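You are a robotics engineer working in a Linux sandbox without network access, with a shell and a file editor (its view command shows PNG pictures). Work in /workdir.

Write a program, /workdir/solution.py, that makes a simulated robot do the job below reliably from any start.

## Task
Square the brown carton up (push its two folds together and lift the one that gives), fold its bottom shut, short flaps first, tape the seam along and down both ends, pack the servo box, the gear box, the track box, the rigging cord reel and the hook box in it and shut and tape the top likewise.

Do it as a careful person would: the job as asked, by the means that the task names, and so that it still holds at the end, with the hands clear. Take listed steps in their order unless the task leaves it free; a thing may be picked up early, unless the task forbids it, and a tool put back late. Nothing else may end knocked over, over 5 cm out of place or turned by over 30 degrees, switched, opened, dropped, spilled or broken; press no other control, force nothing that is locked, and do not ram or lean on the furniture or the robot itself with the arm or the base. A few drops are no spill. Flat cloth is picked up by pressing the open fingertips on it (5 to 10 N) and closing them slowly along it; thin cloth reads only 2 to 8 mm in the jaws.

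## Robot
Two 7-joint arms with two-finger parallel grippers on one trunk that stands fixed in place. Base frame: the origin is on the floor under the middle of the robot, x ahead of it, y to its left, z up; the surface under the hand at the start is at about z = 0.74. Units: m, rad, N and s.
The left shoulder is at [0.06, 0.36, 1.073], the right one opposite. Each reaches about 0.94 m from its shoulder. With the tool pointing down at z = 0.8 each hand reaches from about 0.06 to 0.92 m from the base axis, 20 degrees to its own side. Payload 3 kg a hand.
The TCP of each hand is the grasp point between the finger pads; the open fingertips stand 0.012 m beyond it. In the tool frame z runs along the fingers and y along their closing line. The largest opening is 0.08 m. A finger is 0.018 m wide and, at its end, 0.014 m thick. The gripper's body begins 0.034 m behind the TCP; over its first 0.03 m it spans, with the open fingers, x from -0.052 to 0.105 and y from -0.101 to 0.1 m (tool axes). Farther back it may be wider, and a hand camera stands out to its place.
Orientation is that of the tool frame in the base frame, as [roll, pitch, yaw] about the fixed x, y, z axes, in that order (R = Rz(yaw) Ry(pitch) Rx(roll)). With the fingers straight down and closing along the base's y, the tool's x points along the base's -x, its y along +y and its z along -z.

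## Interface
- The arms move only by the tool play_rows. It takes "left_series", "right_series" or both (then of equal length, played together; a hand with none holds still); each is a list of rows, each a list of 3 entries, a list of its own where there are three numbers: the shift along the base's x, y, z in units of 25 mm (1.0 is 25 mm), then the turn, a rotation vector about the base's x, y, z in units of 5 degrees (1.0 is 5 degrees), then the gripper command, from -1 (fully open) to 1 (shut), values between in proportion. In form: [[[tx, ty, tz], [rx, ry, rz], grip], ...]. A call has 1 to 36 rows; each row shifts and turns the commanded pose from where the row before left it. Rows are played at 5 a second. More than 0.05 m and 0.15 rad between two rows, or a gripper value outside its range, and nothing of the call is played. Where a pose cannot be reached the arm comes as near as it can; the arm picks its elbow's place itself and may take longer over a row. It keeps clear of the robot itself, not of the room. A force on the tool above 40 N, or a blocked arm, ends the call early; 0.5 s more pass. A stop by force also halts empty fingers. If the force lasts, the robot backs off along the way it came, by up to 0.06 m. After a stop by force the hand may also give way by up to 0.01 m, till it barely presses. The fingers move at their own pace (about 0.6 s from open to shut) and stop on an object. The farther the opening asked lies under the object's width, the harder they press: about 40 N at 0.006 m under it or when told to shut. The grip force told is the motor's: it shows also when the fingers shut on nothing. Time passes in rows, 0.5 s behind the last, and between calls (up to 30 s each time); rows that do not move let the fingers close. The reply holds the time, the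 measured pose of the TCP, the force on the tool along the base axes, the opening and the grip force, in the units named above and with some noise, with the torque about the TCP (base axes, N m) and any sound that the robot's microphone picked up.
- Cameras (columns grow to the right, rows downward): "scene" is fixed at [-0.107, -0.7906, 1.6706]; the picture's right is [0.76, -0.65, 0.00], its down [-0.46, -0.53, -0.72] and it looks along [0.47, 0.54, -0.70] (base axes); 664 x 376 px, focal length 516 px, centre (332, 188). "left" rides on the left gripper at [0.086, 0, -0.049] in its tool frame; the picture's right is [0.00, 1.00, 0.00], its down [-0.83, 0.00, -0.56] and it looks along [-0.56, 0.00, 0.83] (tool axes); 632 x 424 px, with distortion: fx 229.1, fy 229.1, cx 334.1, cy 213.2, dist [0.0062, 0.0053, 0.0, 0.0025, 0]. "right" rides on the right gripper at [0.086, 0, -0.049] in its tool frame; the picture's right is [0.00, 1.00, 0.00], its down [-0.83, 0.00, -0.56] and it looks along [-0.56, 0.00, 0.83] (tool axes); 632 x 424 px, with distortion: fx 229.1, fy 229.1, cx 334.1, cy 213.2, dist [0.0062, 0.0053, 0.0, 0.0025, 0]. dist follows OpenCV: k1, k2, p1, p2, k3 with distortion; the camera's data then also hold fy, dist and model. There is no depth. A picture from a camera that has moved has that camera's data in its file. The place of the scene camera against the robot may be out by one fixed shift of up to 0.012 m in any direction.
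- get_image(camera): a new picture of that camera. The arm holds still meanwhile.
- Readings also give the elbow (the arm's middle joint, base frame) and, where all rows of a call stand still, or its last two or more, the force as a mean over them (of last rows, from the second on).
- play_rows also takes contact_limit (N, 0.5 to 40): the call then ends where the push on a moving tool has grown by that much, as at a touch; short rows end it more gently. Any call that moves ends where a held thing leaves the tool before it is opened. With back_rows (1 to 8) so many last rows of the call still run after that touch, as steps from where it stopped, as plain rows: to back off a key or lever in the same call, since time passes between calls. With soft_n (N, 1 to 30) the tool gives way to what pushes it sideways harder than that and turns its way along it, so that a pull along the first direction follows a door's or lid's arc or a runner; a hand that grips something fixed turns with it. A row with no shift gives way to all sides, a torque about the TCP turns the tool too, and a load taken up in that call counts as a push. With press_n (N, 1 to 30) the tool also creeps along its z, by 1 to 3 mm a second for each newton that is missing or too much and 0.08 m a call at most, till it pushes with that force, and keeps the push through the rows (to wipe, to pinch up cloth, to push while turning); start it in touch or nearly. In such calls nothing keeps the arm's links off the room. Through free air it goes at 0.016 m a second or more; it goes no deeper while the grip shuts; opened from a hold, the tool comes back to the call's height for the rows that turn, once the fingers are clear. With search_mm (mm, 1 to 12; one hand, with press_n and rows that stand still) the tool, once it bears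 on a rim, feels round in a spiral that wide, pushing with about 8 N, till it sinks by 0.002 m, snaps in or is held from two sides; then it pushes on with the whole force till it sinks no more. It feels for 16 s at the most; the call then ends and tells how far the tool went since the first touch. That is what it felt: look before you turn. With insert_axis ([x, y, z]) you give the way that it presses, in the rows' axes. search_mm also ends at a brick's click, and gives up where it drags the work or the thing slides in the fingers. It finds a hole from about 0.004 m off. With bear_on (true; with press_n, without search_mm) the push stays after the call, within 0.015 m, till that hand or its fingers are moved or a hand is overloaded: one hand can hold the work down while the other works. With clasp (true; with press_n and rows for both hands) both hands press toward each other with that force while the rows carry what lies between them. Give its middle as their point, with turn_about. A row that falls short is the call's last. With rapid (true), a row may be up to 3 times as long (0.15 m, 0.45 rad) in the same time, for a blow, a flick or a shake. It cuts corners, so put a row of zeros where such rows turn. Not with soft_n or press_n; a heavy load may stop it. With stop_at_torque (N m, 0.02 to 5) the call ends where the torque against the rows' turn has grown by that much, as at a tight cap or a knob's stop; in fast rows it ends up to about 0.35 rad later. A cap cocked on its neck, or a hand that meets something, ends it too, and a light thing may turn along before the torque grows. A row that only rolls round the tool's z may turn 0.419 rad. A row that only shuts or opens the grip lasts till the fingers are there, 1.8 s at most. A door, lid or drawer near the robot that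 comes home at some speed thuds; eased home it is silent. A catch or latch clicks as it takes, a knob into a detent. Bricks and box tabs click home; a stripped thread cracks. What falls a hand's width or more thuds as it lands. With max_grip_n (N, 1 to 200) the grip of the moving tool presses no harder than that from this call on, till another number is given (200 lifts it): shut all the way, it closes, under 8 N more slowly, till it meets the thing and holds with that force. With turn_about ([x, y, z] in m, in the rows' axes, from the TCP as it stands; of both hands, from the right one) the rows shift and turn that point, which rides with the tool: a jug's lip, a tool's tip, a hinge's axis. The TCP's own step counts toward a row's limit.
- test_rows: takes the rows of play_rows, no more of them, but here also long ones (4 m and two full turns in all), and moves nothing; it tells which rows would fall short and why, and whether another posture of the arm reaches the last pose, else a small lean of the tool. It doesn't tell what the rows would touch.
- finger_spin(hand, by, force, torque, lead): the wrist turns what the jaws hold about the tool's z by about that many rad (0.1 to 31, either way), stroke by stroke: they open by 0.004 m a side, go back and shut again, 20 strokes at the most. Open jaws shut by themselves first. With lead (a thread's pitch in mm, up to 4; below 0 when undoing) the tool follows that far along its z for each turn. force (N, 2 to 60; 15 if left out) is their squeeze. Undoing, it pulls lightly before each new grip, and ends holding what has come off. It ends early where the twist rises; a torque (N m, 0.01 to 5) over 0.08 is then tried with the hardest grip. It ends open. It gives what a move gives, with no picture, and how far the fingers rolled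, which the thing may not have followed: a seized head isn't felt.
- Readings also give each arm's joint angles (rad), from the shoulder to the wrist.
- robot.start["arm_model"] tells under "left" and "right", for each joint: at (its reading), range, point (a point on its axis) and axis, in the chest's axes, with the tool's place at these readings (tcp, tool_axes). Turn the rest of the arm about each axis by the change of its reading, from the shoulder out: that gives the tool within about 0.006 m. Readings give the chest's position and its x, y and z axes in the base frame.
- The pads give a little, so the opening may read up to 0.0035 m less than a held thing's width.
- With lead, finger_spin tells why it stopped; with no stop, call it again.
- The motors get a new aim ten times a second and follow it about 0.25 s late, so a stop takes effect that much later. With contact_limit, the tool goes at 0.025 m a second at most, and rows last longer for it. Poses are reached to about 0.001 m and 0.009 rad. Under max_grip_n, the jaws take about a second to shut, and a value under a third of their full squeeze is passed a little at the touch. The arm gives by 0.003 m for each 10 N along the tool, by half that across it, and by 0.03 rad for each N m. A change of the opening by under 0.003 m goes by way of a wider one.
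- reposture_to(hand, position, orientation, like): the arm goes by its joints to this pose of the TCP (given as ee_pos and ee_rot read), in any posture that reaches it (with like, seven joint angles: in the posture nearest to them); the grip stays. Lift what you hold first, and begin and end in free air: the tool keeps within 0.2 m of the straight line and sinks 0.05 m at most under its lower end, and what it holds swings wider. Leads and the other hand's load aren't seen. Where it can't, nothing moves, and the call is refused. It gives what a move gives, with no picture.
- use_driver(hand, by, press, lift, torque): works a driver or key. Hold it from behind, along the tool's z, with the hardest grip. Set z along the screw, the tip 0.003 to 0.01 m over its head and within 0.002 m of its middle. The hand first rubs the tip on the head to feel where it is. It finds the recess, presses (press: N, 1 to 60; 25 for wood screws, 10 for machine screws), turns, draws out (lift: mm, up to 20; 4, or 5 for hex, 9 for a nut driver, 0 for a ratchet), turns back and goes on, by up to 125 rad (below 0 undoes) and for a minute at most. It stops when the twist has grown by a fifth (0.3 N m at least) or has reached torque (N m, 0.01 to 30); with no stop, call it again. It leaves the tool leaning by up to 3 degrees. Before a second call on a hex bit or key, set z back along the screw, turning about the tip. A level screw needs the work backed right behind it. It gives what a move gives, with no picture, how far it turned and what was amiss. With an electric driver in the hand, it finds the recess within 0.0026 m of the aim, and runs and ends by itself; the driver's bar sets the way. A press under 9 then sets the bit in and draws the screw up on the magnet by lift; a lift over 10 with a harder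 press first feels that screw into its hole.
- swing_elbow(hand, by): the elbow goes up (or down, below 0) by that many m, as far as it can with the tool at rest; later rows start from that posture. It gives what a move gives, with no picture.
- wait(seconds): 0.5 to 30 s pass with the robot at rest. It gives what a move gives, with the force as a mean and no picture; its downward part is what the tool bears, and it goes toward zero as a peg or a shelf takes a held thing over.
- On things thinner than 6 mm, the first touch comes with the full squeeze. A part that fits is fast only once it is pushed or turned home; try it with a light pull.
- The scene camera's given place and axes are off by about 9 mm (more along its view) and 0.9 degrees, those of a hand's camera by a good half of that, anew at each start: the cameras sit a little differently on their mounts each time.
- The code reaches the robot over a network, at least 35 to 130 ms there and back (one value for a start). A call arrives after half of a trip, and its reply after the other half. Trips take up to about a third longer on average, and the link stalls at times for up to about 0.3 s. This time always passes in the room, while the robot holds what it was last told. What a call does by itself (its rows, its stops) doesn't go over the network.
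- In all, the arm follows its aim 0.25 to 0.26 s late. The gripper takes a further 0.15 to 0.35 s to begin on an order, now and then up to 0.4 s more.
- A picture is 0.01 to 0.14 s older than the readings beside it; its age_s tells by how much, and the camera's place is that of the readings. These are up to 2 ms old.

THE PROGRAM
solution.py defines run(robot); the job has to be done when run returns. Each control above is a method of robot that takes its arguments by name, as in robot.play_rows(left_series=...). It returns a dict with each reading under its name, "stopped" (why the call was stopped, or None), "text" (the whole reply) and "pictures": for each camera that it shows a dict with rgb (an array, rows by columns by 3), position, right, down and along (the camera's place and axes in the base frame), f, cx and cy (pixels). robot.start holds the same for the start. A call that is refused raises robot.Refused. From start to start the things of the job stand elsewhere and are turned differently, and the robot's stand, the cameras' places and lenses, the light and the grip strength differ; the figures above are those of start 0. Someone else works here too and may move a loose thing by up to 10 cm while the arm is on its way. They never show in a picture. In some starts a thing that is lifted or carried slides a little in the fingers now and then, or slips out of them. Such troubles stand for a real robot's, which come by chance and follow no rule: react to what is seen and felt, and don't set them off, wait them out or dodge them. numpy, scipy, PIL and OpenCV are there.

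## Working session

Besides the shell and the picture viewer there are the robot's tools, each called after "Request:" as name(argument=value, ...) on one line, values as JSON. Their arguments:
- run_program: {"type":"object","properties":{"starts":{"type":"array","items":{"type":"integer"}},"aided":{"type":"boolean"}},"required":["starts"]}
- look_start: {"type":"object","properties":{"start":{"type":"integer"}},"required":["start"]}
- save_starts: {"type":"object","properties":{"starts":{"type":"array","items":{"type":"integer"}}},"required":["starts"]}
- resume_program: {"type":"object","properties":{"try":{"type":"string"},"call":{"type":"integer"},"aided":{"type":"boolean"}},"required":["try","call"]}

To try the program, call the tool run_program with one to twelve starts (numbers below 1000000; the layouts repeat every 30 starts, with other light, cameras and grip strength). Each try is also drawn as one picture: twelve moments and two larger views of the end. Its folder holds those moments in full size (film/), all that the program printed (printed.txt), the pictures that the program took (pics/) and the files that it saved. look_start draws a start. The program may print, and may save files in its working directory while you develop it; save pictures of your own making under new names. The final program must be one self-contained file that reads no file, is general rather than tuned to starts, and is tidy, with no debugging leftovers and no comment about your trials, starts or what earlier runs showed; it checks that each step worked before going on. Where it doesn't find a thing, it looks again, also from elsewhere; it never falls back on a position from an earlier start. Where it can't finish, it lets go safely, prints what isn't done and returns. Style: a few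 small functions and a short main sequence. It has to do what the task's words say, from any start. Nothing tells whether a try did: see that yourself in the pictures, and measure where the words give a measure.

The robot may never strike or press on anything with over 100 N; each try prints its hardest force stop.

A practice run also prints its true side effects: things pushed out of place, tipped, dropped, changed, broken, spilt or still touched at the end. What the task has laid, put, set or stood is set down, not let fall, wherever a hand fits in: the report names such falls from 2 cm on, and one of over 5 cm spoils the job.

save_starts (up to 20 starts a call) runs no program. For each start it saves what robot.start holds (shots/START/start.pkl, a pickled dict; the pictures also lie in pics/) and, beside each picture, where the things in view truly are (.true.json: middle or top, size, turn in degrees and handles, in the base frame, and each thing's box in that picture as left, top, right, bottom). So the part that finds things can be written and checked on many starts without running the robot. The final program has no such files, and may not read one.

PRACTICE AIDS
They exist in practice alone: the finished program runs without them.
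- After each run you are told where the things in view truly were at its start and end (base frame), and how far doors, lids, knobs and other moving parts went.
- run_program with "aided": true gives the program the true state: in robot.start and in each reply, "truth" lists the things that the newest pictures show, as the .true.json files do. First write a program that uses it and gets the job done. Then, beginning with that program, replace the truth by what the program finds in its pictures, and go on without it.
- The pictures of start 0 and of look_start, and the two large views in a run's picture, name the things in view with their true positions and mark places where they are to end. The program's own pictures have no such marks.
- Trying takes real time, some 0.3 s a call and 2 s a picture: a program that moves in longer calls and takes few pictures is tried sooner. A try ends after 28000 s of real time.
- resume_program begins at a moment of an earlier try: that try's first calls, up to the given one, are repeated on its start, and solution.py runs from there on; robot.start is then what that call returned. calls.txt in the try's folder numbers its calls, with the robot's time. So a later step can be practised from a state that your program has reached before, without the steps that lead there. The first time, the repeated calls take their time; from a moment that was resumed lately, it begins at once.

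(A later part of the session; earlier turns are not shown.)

```bash
cd /workdir && ls && cat mk.sh && wc -l src/*.py && cat src/a_core.py
```

```text
bx.py
dbg.py
drift.py
dry.py
dryjob.py
dshow.py
e1.py
e2.py
e3.py
e4.py
e5.py
e5h.py
e6.py
fitik.py
fl.py
geo.py
gn.py
ik.py
lay.py
lay2.py
lib0.py
lib1.py
lm.py
looks.py
mk.sh
mont.py
mt.sh
p.sh
pics
runs
s1.py
s2.py
s3.py
scan.py
shots
sm.py
solution.py
sq.py
src
src_v1
src_v2
src_v3
src_v4
srch.py
start0
t.py
t1.py
t2.py
t3.py
t_creep.py
t_drift.py
t_ends.py
t_far.py
t_long.py
t_tape.py
t_wall.py
tg.py
tp.py
tq.py
tr.py
ts.py
tv.py
v
vc.py
vd.py
vd2.py
vf.py
vg.py
vh.py
vis.py
vo.py
vt.py
vw.py
vx.py
#!/bin/bash
# mk.sh [resume dict]
cd /workdir/src; (cat a_core.py dbg.py b[0-9]_*.py c_job.py d_main.py; echo "RESUME=${1:-None}") > /workdir/solution.py
  215 src/a_core.py
   97 src/b1_cam.py
  144 src/b2_find.py
   68 src/b3_eyes.py
  389 src/c_job.py
  129 src/d_main.py
   60 src/dbg.py
 1102 total
"""Erects a carton, tapes its bottom, packs five goods in it and tapes its top."""
from collections import namedtuple
from contextlib import suppress
from itertools import combinations

import cv2
import numpy as np
from scipy.optimize import least_squares
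from scipy.spatial.transform import Rotation

X, Y, Z = np.eye(3)
HANDS = ('left', 'right')
SHOULDER = {'left': (0.06, 0.36, 0), 'right': (0.06, -0.36, 0)}
PARKING = {'left': (0.57, 0.2, 1.12), 'right': (0.57, -0.45, 1.12)}
TIP = 0.012                                    # fingertips beyond the TCP
CAMERA = np.array([0.086, 0, -0.049])          # in the tool frame
DROOP = Rotation.from_euler('y', -20.5, degrees=True).as_matrix()   # the tool in the axes of the tape gun it holds
ROLLER = np.array([-0.1805, -0.032, -0.001]) @ DROOP                # the gun's roller in the tool frame
TABLE = 0.74
BOARD = TABLE + 0.006
HALF_LENGTH, HALF_WIDTH, HALF_HEIGHT = 0.1, 0.07, 0.0475
UPRIGHT = TABLE + HALF_HEIGHT                  # height of the carton's middle on its bottom
UPTURNED = TABLE + 0.116                       # and on its open top flaps

COLOURS = {'red': (3, 14, 0.4), 'yellow': (43, 9, 0.65), 'green': (140, 25, 0.27), 'blue': (216, 13, 0.5),
           'purple': (268, 22, 0.3)}           # hue, its tolerance, least saturation

Thing = namedtuple('Thing', 'middle along')    # along is the level direction of its length
Carton = namedtuple('Carton', 'middle along state')
Good = namedtuple('Good', 'name colour size slot')

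GOODS = (Good('servo box', 'blue', (0.062, 0.044, 0.026), (0, -0.031)),
         Good('gear box', 'red', (0.056, 0.05, 0.024), (0, 0.033)),
         Good('track box', 'green', (0.084, 0.036, 0.028), (0.05, 0)),
         Good('rigging cord reel', 'yellow', (0.044, 0.044, 0.028), (-0.048, 0.037)),
         Good('hook box', 'purple', (0.07, 0.034, 0.03), (-0.05, -0.026)))


class Trouble(Exception):
    """A step did not go as it should."""


def require(condition, complaint):
    if not condition:
        raise Trouble(complaint)


# ---------------------------------------------------------------- geometry

def vec(*values):
    return np.array(values, float)


def unit(v):
    return v / np.linalg.norm(v)


def level(p, z=0):
    return vec(p[0], p[1], z)


def apart(p, q):
    return np.linalg.norm(level(p) - level(q))


def sind(degrees):
    return np.sin(np.radians(degrees))


def cosd(degrees):
    return np.cos(np.radians(degrees))


def rot(axis, degrees):
    return Rotation.from_rotvec(unit(axis) * np.radians(degrees)).as_matrix()


def heading(degrees):
    return vec(cosd(degrees), sind(degrees), 0)


def bearing(v):
    return np.degrees(np.arctan2(v[1], v[0]))


def left_of(v):
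    return np.cross(Z, v)


def frame(z, x):
    """Tool orientation with the fingers along z and the camera on the side of x."""
    z = unit(z)
    x = unit(x - z * (x @ z))
    return np.column_stack([x, np.cross(z, x), z])


DOWN = frame(-Z, -X)


def jaws(opening):
    return max(-1.0, 1 - opening / 0.04)


def shifted(pose, by):
    return (pose[0] + by, *pose[1:])


# ---------------------------------------------------------------- motion

class Arms:
    """Moves the hands through waypoints (position, orientation, grip); None keeps a value."""

    def __init__(self, robot):
        self.robot, self.now, self.heard = robot, robot.start, ''
        self.grip = {h: jaws(self.opening(h)) for h in HANDS}
        self.aim, self.adrift = {}, set()
        self.aim_here(*HANDS)

    def aim_here(self, *hands):
        """Where the commanded pose is not known, the measured one stands in for it till the hand is next parked."""
        self.aim.update({h: self.pose(h) for h in hands})
        self.adrift.update(hands)

    def pose(self, hand):
        return vec(*self.now[hand + '_ee_pos']), Rotation.from_euler('xyz', self.now[hand + '_ee_rot']).as_matrix()

    def force(self, hand):
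        return vec(*self.now.get(hand + '_mean force', self.now[hand + '_force']))

    def torque(self, hand):
        return vec(*self.now[hand + '_wrist_torque'])

    def opening(self, hand):
        return self.now[hand + '_opening']

    def clamping(self):
        """The force with which the hands press toward each other."""
        return (self.force('left') - self.force('right')) @ unit(self.pose('left')[0] - self.pose('right')[0]) / 2

    def by(self, hand, shift):
        return (self.aim[hand][0] + shift,)

    def rows(self, ways, step, turn):
        series = {h: [] for h in ways}
        for i in range(max(map(len, ways.values()))):
            legs = {}
            for hand, way in ways.items():
                old = (*self.aim[hand], self.grip[hand])
                given = (*(way[i] if i < len(way) else ()), None, None, None)
                p, R, self.grip[hand] = (o if g is None else g for o, g in zip(old, given))
                legs[hand] = p - old[0], Rotation.from_matrix(R @ old[1].T).as_rotvec()
                self.aim[hand] = p, R
            count = int(max(max(np.linalg.norm(s) / step, np.linalg.norm(t) / turn) for s, t in legs.values())) + 1
            for hand, (s, t) in legs.items():
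                row = [(s / count / 0.025).tolist(), (np.degrees(t) / count / 5).tolist(), float(self.grip[hand])]
                series[hand] += [row] * count
        return series

    def move(self, left=None, right=None, step=0.04, turn=0.14, still=0, **options):
        ways = {h: way + [()] * still for h, way in zip(HANDS, (left, right)) if way}
        series = self.rows(ways, step, turn)
        for i in range(0, len(series[next(iter(ways))]), 36):
            self.now = self.robot.play_rows(**{h + '_series': s[i:i + 36] for h, s in series.items()}, **options)
            self.heard += ''.join(line for line in self.now['text'].splitlines() if line.startswith('heard'))
            dbg_move(self)
            if self.now['stopped']:
                break
        short = [h for h in ways if np.linalg.norm(self.pose(h)[0] - self.aim[h][0]) > 0.02]
        if short or self.now['stopped'] or 'press_n' in options:
            self.aim_here(*ways)
        require(not self.now['stopped'], self.now['stopped'])
        require(not short or 'press_n' in options, 'a hand fell short')

    def one(self, hand, way, **options):
        self.move(**{hand: way}, **options)

    def pairs(self, way, **options):
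        left, right = zip(*way)
        self.move(list(left), list(right), **options)

    def squeeze(self, hand, grip, force=200):
        self.one(hand, [(None, None, grip)], still=4, max_grip_n=force)

    def spread(self, distance):
        away = unit(level(self.aim['left'][0] - self.aim['right'][0])) * distance
        self.move([self.by('left', away)], [self.by('right', -away)], step=0.01)

    def wait(self, seconds):
        self.now = self.robot.wait(seconds=seconds)

    def park(self, *hands):
        """Straight up, then out to the hand's own side."""
        ways = {h: [(level(self.aim[h][0], max(self.aim[h][0][2], 1.06)),), (vec(*PARKING[h]), DOWN)]
                for h in hands or HANDS}
        self.move(**ways)
        for hand in ways:
            self.set_elbow(hand, 0.1)

    def retreat(self):
        """After a mishap: frees what is clamped between the hands and parks them."""
        self.wait(0.5)
        self.aim_here(*HANDS)
        if self.clamping() > 3:
            self.spread(0.025)
        self.park()

    def set_elbow(self, hand, swivel):
        """Gives the parked arm a known posture and aim; a greater swivel keeps the elbow up as the hand reaches across."""
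        if hand in self.adrift or abs(self.now[hand + '_joint angles'][0] - swivel) > 0.15:
            self.now = self.robot.reposture_to(hand=hand, position=list(PARKING[hand]), orientation=[np.pi, 0, np.pi],
                                               like=[swivel, -0.05, 0.3 - swivel, 2.05, 0, 1.15, 0.3])
            self.aim[hand] = vec(*PARKING[hand]), DOWN
            self.adrift.discard(hand)
            dbg_move(self, True)
```

```bash
cd /workdir && cat src/c_job.py
```

```text
# ---------------------------------------------------------------- erecting and turning the carton

def square_up(arms, carton, goal):
    """Pushes the folds together, lifts the right one and bends the walls past square so that they rest square."""
    u = carton.along
    c = level(carton.middle, TABLE) - u * 0.003

    def lifter(along, up, lean=22, roll=12, yaw=0):
        """The right hand with the corner of one fingertip on the right fold."""
        R = rot(Z, -yaw) @ rot(u, roll) @ frame(-Z * cosd(lean) - u * sind(lean), -u)
        return c + u * along + Z * up - left_of(u) * 0.008 - R @ vec(-0.009, -0.025, TIP), R, jaws(0.05)

    def backer(along, up=0.0025, lean=0):
        """The left hand with the edge of its fingertips behind the left fold."""
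        R = frame(-Z * cosd(lean) + u * sind(lean), u)
        return c + u * along + Z * up - R @ vec(-0.009, 0, TIP), R, jaws(0.04)

    def opening(angle, depth):
        depth *= np.interp(angle, [16, 24, 40], [1, 0.4, 0.13])
        return backer(0.1 - depth - 0.14 * (1 - cosd(angle))), lifter(-0.244 + depth, 0.14 * sind(angle) - 0.001)

    def raising(angle):
        f, foot = np.interp(angle, [45, 84], [0, 1]), np.interp(angle, [45, 55], [-0.141, -0.21])
        return (backer(foot + 0.2 + max(-0.0015, 0.038 - 0.0685 * cosd(angle)), max(0.0025, 0.0685 * sind(angle) - 0.048)),
                lifter(foot - 0.14 * cosd(angle) - 0.0025 + 0.002 * f, 0.14 * sind(angle) - 0.001 - 0.003 * f,
                       22 - 22 * f, 12 + 3 * f, 45 * f))

    def leaning(angle, press):
        """The other fingertip bears on the upper wall, so that the lower one holds on the table."""
        return lifter(-0.2105 - 0.14 * cosd(angle) + 0.009 * cosd(angle) / sind(angle),
                      0.14 * sind(angle) - 0.001 - press, 0, 10, 45)

    beside = backer(0.111, 0.0035, 20), lifter(-0.248, 0.004)
    arms.pairs([[shifted(p, Z * up) for p in beside] for up in (0.12, 0.06)])
    arms.pairs([beside], step=0.005, contact_limit=10)
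    arms.move([backer(0.103, 0.0035, 20), backer(0.101)], step=0.003)
    depth = 0.011
    for _ in range(4):
        arms.pairs([opening(2, depth)], step=0.003, still=2)
        dbg(arms, 'pushed %.4f' % depth)
        if arms.clamping() > 27:
            break
        depth += min(29 - arms.clamping(), 12) / 2000
    require(arms.clamping() > 22, 'the folds are not between the fingers')
    arms.pairs([opening(a, depth) for a in (3, 4, 5, 6, 8, 10, 12, 14, 16, 20, 24)], step=0.02, still=2)
    dbg(arms, '24')
    if not 2 < arms.clamping() < 19:
        arms.pairs([opening(a, depth * 0.4) for a in (16, 8, 2)] + [beside], step=0.005)
        raise Trouble('the fold did not give')
    arms.pairs([opening(a, depth) for a in (28, 32, 36, 40, 45)], step=0.02, still=2)
    arms.pairs([raising(a) for a in (*range(46, 56), *range(58, 89, 2))], step=0.02, still=2)
    dbg(arms, '88')
    arms.move(right=[leaning(88, 0.003)], turn=0.03, still=2)
    arms.move([arms.by('left', u * 0.01), arms.by('left', u * 0.03 + Z * 0.04), arms.by('left', u * 0.15 + Z * 0.2)],
              [leaning(92, 0.003), leaning(96, 0.003)], step=0.02)
    arms.move(right=[leaning(a, 0.003) for a in range(99, 136, 3)], step=0.02, still=10)
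    dbg(arms, 'over')
    arms.move(right=[leaning(a, 0.001) for a in range(135, 89, -3)], step=0.02, still=2)
    arms.move(right=[arms.by('right', Z * 0.004 - u * 0.006), arms.by('right', Z * 0.03 - u * 0.03)], step=0.005)


def on_wall(middle, inward, reach, line, tilt, camera):
    """Pose with both fingertips on a wall; line rolls the hand about inward, camera is 1 above and -1 below."""
    below = rot(inward * np.sign(inward[1]), line) @ -Z
    z = inward * cosd(tilt) + below * sind(tilt)
    tips = middle - inward * (reach + 0.009 * abs(sind(tilt)))
    return tips - z * TIP, frame(z, -camera * below), jaws(0.052)


def carry(arms, poses, steps, force):
    """Clamps the carton between both hands with this force, takes it through poses(share of the way, gap) and lets go."""
    arms.pairs([[shifted(p, Z * 0.1) for p in poses(0, 0.022)]])
    arms.pairs([poses(0, 0.022), poses(0, 0.006)], step=0.005, contact_limit=10)
    for gap in np.arange(0, -0.009, -0.001):
        arms.pairs([poses(0, gap)], step=0.003, still=2)
        if arms.clamping() > 6:
            break
    dbg(arms, 'clamp %.4f' % gap)
    require(arms.clamping() > 6, 'the carton is not between the hands')
    shares = np.linspace(0, 1, steps + 1)
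    for i in range(0, steps, 4):
        gap = max(gap - np.clip(force - arms.clamping(), -4, 4) / 4000, -0.012)
        try:
            arms.pairs([poses(f, gap) for f in shares[i:i + 5]], step=0.02, still=2, contact_limit=12)
        except Trouble:
            if i + 4 < steps:
                arms.pairs([poses(f, gap) for f in shares[i::-1]], step=0.02, contact_limit=12)
            raise
        dbg(arms, 'carry %d %.4f %.1f' % (i, gap, arms.clamping()))
        require(arms.clamping() > 2, 'the carton has left the hands')
    arms.spread(0.025)


def upturn(arms, carton, goal):
    """Rolls the lying carton onto its top flaps, with its length along y."""
    c, u = carton[:2]

    def poses(f, gap, roll_ahead=0):
        roll, lift = np.interp(f, [0.05, 0.95], [0, 90]), np.interp(f, [0, 0.05, 0.95, 1], [0, 0.012, 0.012, 0])
        axis = heading(np.interp(roll, [0, 90], [bearing(u), 90]))
        middle = level(c + (goal.middle - c) * roll / 90, TABLE + 0.0735 * cosd(roll) + 0.116 * sind(roll) + lift)
        middle += rot(axis, roll) @ (Z * 0.04 + left_of(axis) * 0.012)
        return (on_wall(middle, -axis, 0.103 + gap, roll - 27 + roll_ahead, 22 + 13 * f, -1),
                on_wall(middle, axis, 0.103 + gap, roll - 27, 50 - 15 * f, 1))

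    arms.pairs([[shifted(p, Z * 0.15) for p in poses(0, 0.03, 45)]])
    carry(arms, poses, 20, 8)


def turn_over(arms, carton, goal):
    """Rolls the carton from its top flaps onto its taped bottom, with its length along x."""
    c, u = carton[:2]

    def poses(f, gap):
        roll = np.interp(f, [0.15, 0.9], [0, 180])
        height = np.interp(f, [0, 0.15, 0.75, 0.9, 0.975, 1], [UPTURNED, 0.911, 0.911, 0.88, UPRIGHT + 0.01, UPRIGHT + 0.002])
        middle = level(c + (goal.middle - c) * min(f / 0.15, 1), height)
        axis = heading(90 + np.interp(f, [0, 0.15, 0.75, 0.95], [bearing(u), -10, -10, 0]))
        tilt = np.interp(roll, [0, 90, 135, 180], [55, 0, -10, -36])
        return [on_wall(middle, inward, 0.0715 + gap, roll, tilt, -1) for inward in (-axis, axis)]

    arms.set_elbow('left', 0.7)
    carry(arms, poses, 40, 10)


def slide(arms, carton, goal):
    """Pinches a standing long flap and slides the carton to the goal."""

    def pinch(f):
        along = heading(np.interp(f, [0, 1], [bearing(carton.along), bearing(goal.along)]))
        p = carton.middle + level(goal.middle - carton.middle) * f - left_of(along) * 0.0715
        return p + Z * 0.095, frame(-Z, -along)

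    p, R = pinch(0)
    arms.move(right=[(p + Z * 0.05, R, jaws(0.05))])
    arms.move(right=[(p,)], step=0.005, contact_limit=6)
    arms.squeeze('right', 1)
    dbg(arms, 'pinch %.4f' % arms.opening('right'))
    try:
        require(arms.opening('right') > 0.0012, 'the flap is not in the fingers')
        arms.move(right=[pinch(f) for f in np.linspace(0.1, 1, 10)], step=0.015, turn=0.07, still=2)
    finally:
        arms.squeeze('right', jaws(0.04))


# ---------------------------------------------------------------- folding

def on_flap(hinge, inward, angle, reach, tilt, opening, gap=0.0):
    """Pose with the fingertips on the outside of a flap folded in by angle, reach from its hinge."""
    z = inward * cosd(tilt) - Z * sind(tilt)
    normal = inward * cosd(angle) - Z * sind(angle)
    tips = hinge + reach * (inward * sind(angle) + Z * cosd(angle))
    tips -= normal * (0.003 + gap + 0.009 * abs(sind(angle - tilt)))
    return tips - z * TIP, frame(z, Z * inward[1]), jaws(opening)


def fold_pair(arms, poses, slow, furthest, gap, seconds):
    """Both hands fold two opposite flaps together and hold them there to set the creases."""
    arms.pairs([[shifted(p, Z * 0.09) for p in poses(0, 0.04)]])
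    arms.pairs([poses(0, 0.025), poses(0, 0.005)], step=0.005, contact_limit=8)
    arms.pairs([poses(a, 0) for a in range(0, slow[0], 5)], step=0.008)
    for angle in slow:
        arms.pairs([poses(angle, 0)])
        for _ in range(8):
            if max(np.linalg.norm(arms.force(h)) for h in HANDS) > 21:
                arms.wait(0.5)
    arms.pairs([poses(a, 0) for a in range(slow[-1], furthest, 5)], step=0.008)
    arms.pairs([poses(furthest, gap)], step=0.003, still=2)
    dbg(arms, 'folded', True)
    arms.wait(seconds)
    arms.pairs([poses(a, 0) for a in range(furthest, 19, -10)] + [poses(0, 0.02)], step=0.015)


def fold_short_flaps(arms, carton, goal):
    c, u = carton[:2]

    def poses(angle, gap):
        reach = np.interp(angle, [0, 60, 90, 135], [0.035, 0.03, 0.027, 0.022])
        tilt = np.interp(angle, [100, 135], [30, 46])
        return [on_flap(c + out * HALF_LENGTH + Z * 0.0425, -out, angle, reach, tilt, 0.06, gap) for out in (u, -u)]

    fold_pair(arms, poses, [10], 135, -0.0075, 20)


def fold_long_flaps(arms, carton, goal):
    """They wedge on the edges of the short flaps at first, and get past them only slowly."""
    c, side = carton.middle, left_of(carton.along)

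    def poses(angle, gap):
        reach = np.interp(angle, [0, 40, 90], [0.055, 0.05, 0.035])
        return [on_flap(c + out * HALF_WIDTH + Z * 0.046, -out, angle, reach, tilt, 0.076, gap)
                for out, tilt in ((side, 65), (-side, 38))]

    fold_pair(arms, poses, range(12, 39, 2), 90, -0.002, 4)


# ---------------------------------------------------------------- taping

def gun_pose(roller, ahead, lean):
    """Tool pose that puts the roller there, with the handle leaning ahead by lean."""
    R = frame(np.cross(ahead, Z), Z * cosd(lean) + ahead * sind(lean)) @ DROOP
    return roller - R @ ROLLER, R


def roller_at(pose):
    return pose[0] + pose[1] @ ROLLER


def holds_gun(arms):
    return arms.grip['right'] == 1 and 0.018 < arms.opening('right') < 0.027


def gun_grasp(gun, up=0.0):
    c, u = gun
    return c - u * 0.039 - left_of(u) * 0.016 + Z * (up - 0.002), frame(-Z, -u)


def take_gun(arms, eyes, gun):
    arms.move(right=[(*gun_grasp(gun, 0.07), jaws(0.06))], still=1)
    seen = find_outline(eyes.glance('right'), 'red', GUN, gun)
    dbg_found(eyes, 'tape gun', seen)
    require(seen and apart(seen.middle, gun.middle) < 0.02, 'the tape gun has been moved')
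    arms.move(right=[gun_grasp(gun)], step=0.005, contact_limit=8)
    arms.squeeze('right', 1, 14)
    dbg(arms, 'gun %.4f %.0fN' % (arms.opening('right'), arms.now['right_finger_force']))
    require(holds_gun(arms), 'the handle is not in the fingers')


def lift_gun(arms, gun):
    """The gun is too head-heavy for the pads alone: lightly held, it tips till its handle rests against the hand."""
    arms.move(right=[gun_grasp(gun, 0.085)], step=0.008, still=3)
    arms.squeeze('right', 1)
    arms.move(right=[gun_grasp(gun, 0.27)], step=0.03)


def return_gun(arms, gun):
    """Tells whether the gun was still in the hand."""
    held = holds_gun(arms)
    if held:
        here = arms.aim['right'][0]
        with suppress(Trouble):
            arms.move(right=[(level(here, max(here[2] + 0.06, 0.99)),)])
        arms.move(right=[gun_grasp(gun, 0.27), gun_grasp(gun, 0.085)])
        with suppress(Trouble):
            arms.move(right=[gun_grasp(gun, 0.001)], step=0.005, still=2, contact_limit=15, max_grip_n=14)
        dbg(arms, 'gun down')
    arms.squeeze('right', jaws(0.05))
    return held


def rips(arms):
    """The length of the strip by ear: it rips off the roll three times for each end and eight times for the seam."""
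    return max(piece.count('rip') for piece in arms.heard.split('snap'))


def roll_to_height(arms, z):
    arms.move(right=[arms.by('right', Z * (z - roller_at(arms.pose('right'))[2]))], step=0.004)


def roll_on_wall(arms, top, inward, give, stages):
    """Rolls to each depth under the top where rips are still lacking, and presses there till they come.

    The wrist's torque tells the roller's force more finely than the force reading does.
    """
    lever = np.cross(roller_at(arms.pose('right')) - arms.pose('right')[0], -inward)
    free = arms.torque('right')
    for depth, wanted in stages:
        if rips(arms) >= wanted:
            continue
        roll_to_height(arms, top[2] - depth)
        dbg_tape(arms, 'rise')
        firm = 0
        for _ in range(6):
            force = (arms.torque('right') - free) @ lever / (lever @ lever)
            if rips(arms) >= wanted or force > 4.6 or firm == 2:
                break
            firm += force > 3.3
            arms.move(right=[arms.by('right', inward * max(5 - force, 1) * give)], step=0.003, still=1)
            dbg_tape(arms, 'bear %.1f' % ((arms.torque('right') - free) @ lever / (lever @ lever)))


def tape_seam(arms, carton):
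    """One strip up the far end, along the seam and down the near end, while the left hand holds the carton."""
    c, u = carton[:2]
    top, ahead, side = c + Z * HALF_HEIGHT, -u, left_of(u)
    dbg_frame(top, ahead, side)

    def gun(along, up, lean):
        return gun_pose(top + ahead * along + Z * up, ahead, lean)

    def roll_on_top(along, lean, still=0):
        goal = level(top + ahead * along, roller_at(arms.pose('right'))[2])
        arms.move(right=[gun_pose(goal, ahead, lean)], step=0.005, still=still, press_n=8, insert_axis=[0, 0, -1])
        dbg_tape(arms, 'top')

    def astride(up):
        return top + ahead * 0.072 + Z * (up + 0.013), frame(-Z - ahead * 0.14, ahead), jaws(0.056)

    def sideways(up):
        return shifted(on_flap(top + u * 0.035 + side * HALF_WIDTH - Z * 0.003, -side, 90, 0.022, 70, 0.06), Z * up)

    aside = gun_pose(top - side * 0.22 + Z * 0.1, ahead, 50)
    arms.move([astride(0.1), astride(0.05)], [aside, gun_pose(top - side * 0.16 + u * 0.03 + Z * 0.07, ahead, 15)])
    arms.move([astride(-0.005)], step=0.005, still=2)
    dbg(arms, 'astride', True)
    arms.move(right=[gun(-0.128, 0.05, 5), gun(-0.128, -0.044, 5), gun(-0.12, -0.044, 5)], step=0.025, still=2)
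    arms.heard = ''
    roll_on_wall(arms, top, ahead, 0.0013, ((0.044, 1), (0.0405, 1), (0.037, 1), (0.028, 2), (0.01, 3)))
    roll_to_height(arms, top[2] - 0.004)
    dbg_tape(arms, 'far')
    arms.move(right=[gun(-0.117, 0, 5), gun(-0.113, 0.014, 8), gun(-0.102, 0.02, 10), gun(-0.095, 0.016, 10)], step=0.006)
    roll_on_top(-0.095, 10, 8)
    roll_on_top(-0.085, 10, 3)
    roll_on_top(-0.065, 10)
    require(rips(arms), 'the tape did not take hold')
    arms.move([astride(0.02)], step=0.01)
    arms.move([shifted(astride(0.03), side * 0.2), shifted(sideways(0.08), side * 0.15)])
    roll_on_top(0.085, 20)
    arms.move([sideways(0.05), sideways(0.01)])
    arms.move([sideways(-0.006)], step=0.004, still=2)
    dbg(arms, 'sideways', True)
    roll_on_top(0.095, 20)
    arms.move(right=[arms.by('right', Z * 0.005)], step=0.004, still=1)
    arms.aim_here('right')
    arms.move(right=[gun(0.112, 0.014, 25), gun(0.125, 0.006, 62), gun(0.12, -0.007, 62)], step=0.006, turn=0.1, still=2)
    dbg_tape(arms, 'corner')
    roll_on_wall(arms, top, u, 0.0008, ((0.008, 12), (0.027, 13), (0.0385, 14), (0.042, 14), (0.045, 14)))
    end, laid, arms.heard = roller_at(arms.aim['right']), rips(arms), ''
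    for lean in range(41, 28, -3):
        arms.move(right=[gun_pose(end, ahead, lean)], step=0.005)
        if 'snap' in arms.heard:
            break
    dbg_tape(arms, 'lean %d laid %d' % (lean, laid))
    arms.move(right=[arms.by('right', ahead * 0.02)], step=0.004)
    arms.move(right=[gun(0.14, 0.06, 25)], step=0.02)
    arms.move([sideways(0.03)], step=0.01)
    arms.move([shifted(sideways(0.15), side * 0.15)], [aside])
    dbg_tape(arms, 'away')
    require(laid >= 14, 'the tape did not run off all the way')


# ---------------------------------------------------------------- packing

def room_lacking(place, carton):
    """How far the carton's left wall reaches into the room that the hand needs at this place."""
    c, u = place
    hand = min((c + u * along + left_of(u) * across)[1] for along in (-0.052, 0.105) for across in (-0.1, 0.1))
    return carton.middle[1] + HALF_WIDTH + 0.02 - hand


def holds_good(arms):
    return arms.grip['left'] == 1 and arms.opening('left') > 0.015


def good_grasp(good, place, up=0.0):
    return level(place.middle, BOARD + good.size[2] - 0.005 + up), frame(-Z, place.along)


def take_good(arms, eyes, good, place):
    arms.move([good_grasp(good, place, 0.14), (*good_grasp(good, place, 0.04), jaws(good.size[1] + 0.028))], still=1)
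    seen = find_good(eyes.glance('left'), good, place.middle, 0.08)
    dbg_found(eyes, good.name, seen)
    require(seen and apart(seen.middle, place.middle) < 0.009, f'the {good.name} has been moved')
    arms.move([good_grasp(good, place)], step=0.005, contact_limit=6)
    arms.squeeze('left', 1)
    dbg(arms, 'good %.4f' % arms.opening('left'))
    require(holds_good(arms), f'the {good.name} is not in the fingers')
    arms.move([good_grasp(good, place, 0.185)], step=0.03)


def put_in(arms, good, carton):
    """The hand is wider than the carton, so it goes down as far as the flaps allow."""
    c, u = carton[:2]
    slot = c + u * good.slot[0] + left_of(u) * good.slot[1] + Z * 0.088
    arms.move([(slot + Z * 0.075, frame(-Z, left_of(u)))], step=0.03)
    arms.move([(slot,)], step=0.005, contact_limit=6)
    require(holds_good(arms), f'the {good.name} has slipped')
    arms.squeeze('left', jaws(arms.opening('left') + 0.01))
    arms.move([(slot + Z * 0.08,)])


def put_back(arms, good, place):
    if holds_good(arms):
        arms.move([(level(arms.aim['left'][0], 0.96),), good_grasp(good, place, 0.185), good_grasp(good, place, 0.03)])
        with suppress(Trouble):
            arms.move([good_grasp(good, place)], step=0.005, contact_limit=6)
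    arms.squeeze('left', jaws(good.size[1] + 0.028))
```

```bash
cd /workdir && cat src/b1_cam.py src/b2_find.py src/b3_eyes.py
```

```text
# ---------------------------------------------------------------- pictures

View = namedtuple('View', 'rgb position axes lens dist')


def view_of(picture, error):
    """The picture with its camera shifted and turned by error, in the camera's own axes."""
    axes = np.column_stack([picture[k] for k in ('right', 'down', 'along')])
    lens = np.array([[picture['f'], 0, picture['cx']], [0, picture['fy'], picture['cy']], [0, 0, 1]])
    return View(picture['rgb'], picture['position'] + axes @ error[:3],
                axes @ Rotation.from_rotvec(error[3:]).as_matrix(), lens, vec(*picture['dist']))


def pixels(view, points):
    x, y, z = np.moveaxis((points - view.position) @ view.axes, -1, 0)
    x, y = (np.clip(v / np.maximum(z, 1e-3), -3, 3) for v in (x, y))
    k1, k2, p1, p2, k3 = view.dist
    r2 = x * x + y * y
    k = 1 + r2 * (k1 + r2 * (k2 + r2 * k3))
    x, y = x * k + 2 * p1 * x * y + p2 * (r2 + 2 * x * x), y * k + 2 * p2 * x * y + p1 * (r2 + 2 * y * y)
    return np.stack([x, y, np.ones_like(x)], -1) @ view.lens[:2].T


def rays(view, places):
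    flat = cv2.undistortPoints(np.float64(places).reshape(-1, 1, 2), view.lens, view.dist)[:, 0]
    return np.column_stack([flat, np.ones(len(flat))]) @ view.axes.T


def colours(view, points):
    """What the picture shows at a two-dimensional array of points."""
    return cv2.remap(view.rgb, np.float32(pixels(view, points)), None, cv2.INTER_LINEAR, borderMode=cv2.BORDER_REPLICATE)


def grid(middle, along, reach, pitch):
    """A level square of points; its rows run along, its columns to the left."""
    ticks = np.arange(-round(reach / pitch), round(reach / pitch) + 1) * pitch
    return middle + ticks[:, None, None] * along + ticks[:, None] * left_of(along)


def on_level(view, places, z):
    ways = rays(view, places)
    return view.position + ways * (z - view.position[2]) / ways[:, 2:]


def in_sight(view, points):
    """Whether the points lie in the picture, clear of the fingers at its lower edge."""
    x, y = np.moveaxis(pixels(view, points) / view.rgb.shape[1::-1], -1, 0)
    return (x > 0.01) & (x < 0.99) & (y > 0.01) & (y < 0.99) & ((y < 0.67) | (np.abs(x - 0.52) < 0.15))


def peak(scores):
    """Row and column of the highest score, between the cells."""
    at = np.unravel_index(np.argmax(scores[1:-1, 1:-1]), np.subtract(scores.shape, 2))
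    around = scores[at[0]:at[0] + 3, at[1]:at[1] + 3]
    return vec(*(i + 1 + (c - a) / (4 * b - 2 * a - 2 * c + 1e-9) for i, (a, b, c) in zip(at, (around[:, 1], around[1]))))


def matches(a, b, ground, half, search):
    """Pixels in two views that show the same patches of the table; half and search are in cells of ground."""
    grey_a, grey_b = (cv2.cvtColor(colours(v, ground), cv2.COLOR_RGB2GRAY) for v in (a, b))
    edge = half + search
    both = cv2.erode(np.uint8(in_sight(a, ground) & in_sight(b, ground)), np.ones((2 * edge, 2 * edge)), borderValue=0)
    corners = cv2.goodFeaturesToTrack(grey_a, 600, 0.003, 9, mask=both, blockSize=7)
    found = []
    for j, i in [] if corners is None else np.int32(corners[:, 0]):
        scores = cv2.matchTemplate(grey_b[i - edge:i + edge + 1, j - edge:j + edge + 1],
                                   grey_a[i - half:i + half + 1, j - half:j + half + 1], cv2.TM_CCOEFF_NORMED)
        if scores.max() > 0.85 and np.ptp(np.argwhere(scores > scores.max() - 0.06), axis=0).max() < 5:
            found.append((ground[i, j], ground[i, j] + level(peak(scores) - search) * 0.001))
    found = np.reshape(found, (-1, 2, 3))
    return pixels(a, found[:, 0]), pixels(b, found[:, 1])


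def mount_error(pictures, target):
    """How the camera sits on its mount: the error that makes its views of the table agree."""

    def misses(error):
        out = [error / vec(4, 4, 7, 7, 7, 7) * 0.4]
        for a, b, places_a, places_b in pairs:
            if len(places_a):
                a, b = view_of(a, error), view_of(b, error)
                gap = on_level(a, places_a, TABLE) - on_level(b, places_b, TABLE)
                parallax = rays(a, places_a) / rays(a, places_a)[:, 2:] - rays(b, places_b) / rays(b, places_b)[:, 2:]
                size = np.linalg.norm(parallax, axis=1)
                out += [np.cross(gap, parallax)[:, 2] / size, np.sum(gap * parallax, 1) / size / np.hypot(1, 4 * size)]
        return np.concatenate(out) * 1000

    ground, error = grid(level(target, TABLE), X, 0.33, 0.001), np.zeros(6)
    for half, search, scale in ((12, 20, 1.5), (9, 7, 0.5), (9, 5, 0.3)):
        pairs = [(a, b, *matches(view_of(a, error), view_of(b, error), ground, half, search))
                 for a, b in combinations(pictures, 2)]
        error = least_squares(misses, error, loss='cauchy', f_scale=scale, x_scale=0.005).x
    dbg_log('CAL', (error * 1000).round(1), np.sum(np.abs(misses(error)) < 0.6), len(misses(error)))
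    require(np.sum(np.abs(misses(error)) < 0.6) > 150, 'too little of the table shows to set the camera by')
    return error


# ---------------------------------------------------------------- finding things in a picture

def mirrored(edges, *mirrors):
    edges = np.array(edges)
    for mirror in mirrors or (X, Y):
        edges = np.concatenate([edges, edges[:, ::-1] * (1 - 2 * mirror)])
    return edges


def polygon(corners):
    return list(zip(corners, corners[1:]))


# The edges that show from above, as (along, across, up) from a thing's middle, with the thing to their left.
LONG_RIM = (0.098, 0.0725, 0.116), (0, 0.0725, 0.116)
LONG_CREASE = (0.098, 0.0725, 0.0475), (0, 0.0725, 0.0475)
CARTON = {
    'flat': mirrored(polygon([(0.0995, 0, 0.006), (0.0995, 0.115, 0.007), (-0.2395, 0.115, 0.009), (-0.2395, 0, 0.006)])
                     + [((-0.0345, 0.114, 0.012), (-0.0345, 0.049, 0.012)), ((-0.0405, 0.049, 0.012), (-0.0405, 0.114, 0.012))], Y),
    'tube': mirrored(polygon([(0.0995, 0, 0.146), (0.0995, 0.116, 0.146), (0, 0.116, 0.146)])),
    'open': mirrored([LONG_RIM, ((0.1025, 0, 0.1125), (0.1025, 0.066, 0.1125))]),
    'half': mirrored([LONG_RIM, ((0.098, 0.0715, 0.05), (0.098, 0.0715, 0.116)), ((0.1015, 0, 0.044), (0.1015, 0.064, 0.044)),
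                      ((0.0325, 0.064, 0.053), (0.0325, 0, 0.053))]),
    'roof': mirrored([LONG_CREASE, ((0.098, 0.024, 0.093), (0.098, 0.07, 0.049)), ((0.031, 0.015, 0.047), (0.031, 0, 0.047))]),
    'taped': mirrored([LONG_CREASE, ((0.1, 0, 0.0475), (0.1, 0.068, 0.0475))])}
LEAFLET = mirrored(polygon([(0.05, 0.21, 0.087), (0, 0.21, 0), (0, 0, 0)]), Y)
GUN = np.array(polygon([vec(0.035, 0.009, 0.029) + heading(a) * 0.038 for a in range(0, 361, 30)])
               + polygon([(-0.046, -0.004, 0.008), (-0.159, -0.004, 0.008), (-0.159, -0.028, 0.008), (-0.046, -0.028, 0.008)]))


def hsv(rgb):
    return cv2.split(cv2.cvtColor(cv2.GaussianBlur(np.float32(rgb) / 255, (0, 0), 1), cv2.COLOR_RGB2HSV))


def colour_mask(rgb, colour):
    hue, saturation, value = hsv(rgb)
    if colour == 'white':
        return (saturation < 0.3) & (value > 0.7 * np.percentile(value[saturation < 0.3], 97))
    middle, width, least = COLOURS[colour]
    glaring = np.maximum(1, value / 0.45)
    return (np.abs((hue - middle + 180) % 360 - 180) < width) & (saturation * glaring > least) & (value > 0.07)


def card_mask(rgb):
    """Card is a slightly redder brown than the table's wood."""
    r, g, b = cv2.split(np.log(cv2.GaussianBlur(np.float32(rgb), (0, 0), 1.3) + 4))
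    redness, brown = r - g - 0.4 * (g - b), (r - b > 0.33) & (r - g > 0.1)
    redness -= np.percentile(redness[brown & (g - b < 0.7)], 30)
    return brown * np.clip(redness / 0.022 - 0.35, 0, 1) * (redness < 0.3)


def edge_steps(view, outline, poses, spread, samples):
    """The step in colour and that in the mask across each short piece of the outline, in each pose (x, y, z, bearing)."""
    marks = []
    for a, b in outline:
        pieces = max(1, round(np.linalg.norm(b - a) / 0.035))
        line = a + (b - a) * (np.arange(pieces * samples)[:, None] + 0.5) / (pieces * samples)
        inward = unit(left_of(b - a)) if apart(a, b) else -X * np.sign(a[0])
        marks += np.split(line[:, None] + np.outer((spread, -spread), inward), pieces)
    turns = Rotation.from_euler('z', -poses[:, 3:], degrees=True).as_matrix()
    seen = colours(view, poses[:, None, :3] + np.reshape(marks, (-1, 3)) @ turns).reshape(len(poses), -1, samples, 2, 4)
    steps = (seen[..., 0, :] - seen[..., 1, :]).mean(2)
    return np.log1p(np.linalg.norm(steps[..., :3] * (1, 3, 2), axis=-1) / 3), steps[..., 3]


def fit_outline(view, mask, outline, guess):
    """The best place for the outline near the guess, and how well it shows there (0 to 2)."""
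    pose = vec(*guess.middle, bearing(guess.along))
    layers = np.dstack([cv2.cvtColor(np.float32(view.rgb) / 255, cv2.COLOR_RGB2Lab), np.float32(mask)])
    view = view._replace(rgb=cv2.GaussianBlur(layers, (0, 0), 1))
    for step, count, spread, samples, weight in ((0.005, 26, 0.005, 2, 5), (0.001, 6, 0.0025, 6, 1), (0.0003, 4, 0.002, 10, 0)):
        ticks = np.arange(-count, count + 1) * step
        shifts = np.array([(x, y, 0, 0) for x in ticks for y in ticks])
        tried = [pose + shifts + (0, 0, 0, turn) for turn in ticks * 700 if abs(turn) < 46]
        scores = [np.dot((1, weight), np.mean(edge_steps(view, outline, p, spread, samples), -1)) for p in tried]
        pose = np.concatenate(tried)[np.argmax(scores)]
    colour, masked = edge_steps(view, outline, pose[None], 0.004, 10)
    return Thing(pose[:3], heading(pose[3])), masked.mean() + np.mean((colour > 1.2) | (masked > 0.4))


def find_outline(view, colour, outline, guess):
    thing, score = fit_outline(view, colour_mask(view.rgb, colour), outline, guess)
    dbg_score(colour, score)
    return thing if score > 1.2 else None


def taped_share(view, carton):
    """How much of the seam is covered by tape, which is a stronger colour than the card beside it or else glares."""
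    points = grid(carton.middle + Z * HALF_HEIGHT, carton.along, 0.09, 0.005)
    _, saturation, value = hsv(colours(view, points))
    seam, beside = [16, 17, 19, 20], [7, 11, 25, 29]
    stronger, brighter = (layer[:, seam].min(1) / layer[:, beside].mean(1) for layer in (saturation, value))
    lit = value[:, beside[::3]].mean(1) > 0.6 * np.percentile(view.rgb.max(2), 85) / 255
    return np.mean(lit & (((stronger > 1.15) & (brighter > 0.6)) | (brighter > 1.12)))


def find_carton(view, guesses):
    """The guess (a Carton) that fits the picture best, moved to where it shows."""
    best, least = None, 1.1
    for guess in guesses:
        thing, score = fit_outline(view, card_mask(view.rgb), CARTON[guess.state], guess)
        dbg_score(guess.state, score, guess.state == 'taped' and taped_share(view, thing))
        if guess.state == 'taped':
            score += 0.5 if taped_share(view, thing) > 0.5 else -1
        if score > least:
            best, least = Carton(*thing, guess.state), score
    return best


def find_block(view, colour, size, near, reach):
    """A block of this colour and about this size within reach of near: where its colour shows both at its foot and its top."""
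    ground = grid(level(near, BOARD), X, reach, 0.001)
    foot, top = (cv2.morphologyEx(np.uint8(colour_mask(colours(view, ground + Z * up), colour)), cv2.MORPH_CLOSE, np.ones((7, 7)))
                 for up in (0, size[2]))
    mask = cv2.morphologyEx(foot & top, cv2.MORPH_OPEN, np.ones((3, 3)))
    best, least = None, np.inf
    for blob in cv2.findContours(mask, cv2.RETR_EXTERNAL, cv2.CHAIN_APPROX_SIMPLE)[0]:
        corners = cv2.boxPoints(cv2.minAreaRect(blob))[:, ::-1] * 0.001
        short, long = sorted((level(corners[1] - corners[0]), level(corners[2] - corners[1])), key=np.linalg.norm)
        length, width = np.linalg.norm(long), np.linalg.norm(short)
        if size[0] - 0.018 < length < size[0] + 0.02 and size[2] - 0.008 < width < size[1] + 0.015:
            misfit = abs(length - size[0]) + abs(width - size[1]) + 0.1 * (1 - cv2.contourArea(blob) / length / width / 1e6)
            if misfit < least:
                along = max((long, short), key=lambda side: abs(unit(side)[1])) if size[0] < 1.2 * size[1] else long
                best, least = Thing(ground[0, 0] + level(corners.mean(0)), unit(along)), misfit
    return best


def find_disc(view, size, near, reach):
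    """The white flange of a standing reel, by its dark hole."""
    ground = grid(level(near, BOARD + size[2]), X, reach, 0.001)
    radius = np.hypot(*np.mgrid[-26:27, -26:27]) * 0.001
    pattern = np.float32(np.interp(radius, [0.004, 0.006, size[0] / 2 - 0.001, size[0] / 2 + 0.001], [0.2, 1, 1, 0.75]))
    scores = cv2.matchTemplate(np.float32(colours(view, ground).min(2)), pattern, cv2.TM_CCOEFF_NORMED)
    dbg_score('disc', scores.max())
    return Thing(ground[26, 26] + level(peak(scores)) * 0.001, Y) if scores.max() > 0.6 else None


def find_good(view, good, near, reach):
    found = find_disc(view, good.size, near, reach) if good.colour == 'yellow' else None
    found = found or find_block(view, good.colour, good.size, near, reach)
    return found and found._replace(along=found.along * np.sign(found.along @ heading(120)))


def overlook(outline, thing):
    """The point to look at, and the height over it from which the whole outline shows."""
    low, high = outline.min((0, 1)), outline.max((0, 1))
    return thing.middle + thing.along * (low[0] + high[0]) / 2 + Z * high[2], max(high - low) + 0.005


class Eyes:
    """Finds things with the hands' cameras."""

    VIEWPOINTS = ((0 * X, 0, 0), (0 * X, 25, 0.06), (0 * X, -25, 0.1), (-0.15 * Y, 0, 0.1), (0.15 * Y, 0, 0.1),
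                  (-0.12 * X, 0, 0.1), (0.12 * X, 0, 0.1))    # shift, yaw, added height

    def __init__(self, arms):
        self.arms, self.errors, self.view = arms, {}, None

    def picture(self, hand):
        reply = self.arms.robot.get_image(camera=hand)
        dbg_picture(self, hand, reply)
        return reply['pictures'][hand]

    def glance(self, hand):
        self.view = view_of(self.picture(hand), self.errors[hand])
        return self.view

    def hover(self, hand, target, height, yaw=0, lean=15):
        """Brings the camera over the target, or as near to that as the arm reaches with ease."""
        homeward = level(SHOULDER[hand] - target)
        camera = target + Z * height - heading(yaw) * height * sind(27 - lean)
        camera += unit(homeward) * 0.7 * max(0, np.linalg.norm(homeward) - 0.62)
        R = rot(Z, yaw) @ rot(Y, lean) @ DOWN
        self.arms.one(hand, [(camera - R @ CAMERA, R, 1 if self.arms.grip[hand] == 1 else -1)], still=2)

    def calibrate(self, hand, target):
        pictures = []
        for yaw, lean, height in ((-60, 10, 0.3), (0, 30, 0.3), (60, 10, 0.3), (0, 0, 0.36)):
            self.hover(hand, target, height, yaw, lean)
            pictures.append(self.picture(hand))
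        self.errors[hand] = mount_error(pictures, target)

    def search(self, hand, name, find, sight, guesses):
        """Looks from over each guess and then from round about; what shows off centre is looked at again."""
        for shift, yaw, higher in self.VIEWPOINTS:
            places = [guess._replace(middle=guess.middle + shift) for guess in guesses]
            for place in places:
                target, height = sight(place)
                self.hover(hand, target, height + higher, yaw)
                found = find(self.glance(hand), places)
                dbg_found(self, name, found)
                if found and apart(sight(found)[0], target) > 0.04:
                    self.hover(hand, *sight(found), yaw)
                    found = find(self.glance(hand), [found] + [other for other in places if other[2:] != found[2:]])
                    dbg_found(self, name, found)
                if found:
                    return found
        raise Trouble(f'the {name} is nowhere to be seen')

    def carton(self, hand, *guesses):
        return self.search(hand, 'carton', find_carton, lambda carton: overlook(CARTON[carton.state], carton), guesses)

    def outlined(self, name, colour, outline, guess):
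        return self.search('right', name, lambda view, places: find_outline(view, colour, outline, places[0]),
                           lambda thing: overlook(outline, thing), [guess])

    def good(self, good, guess):
        return self.search('left', good.name, lambda view, places: find_good(view, good, places[0].middle, 0.22),
                           lambda thing: (thing.middle, 0.26), [guess])
```

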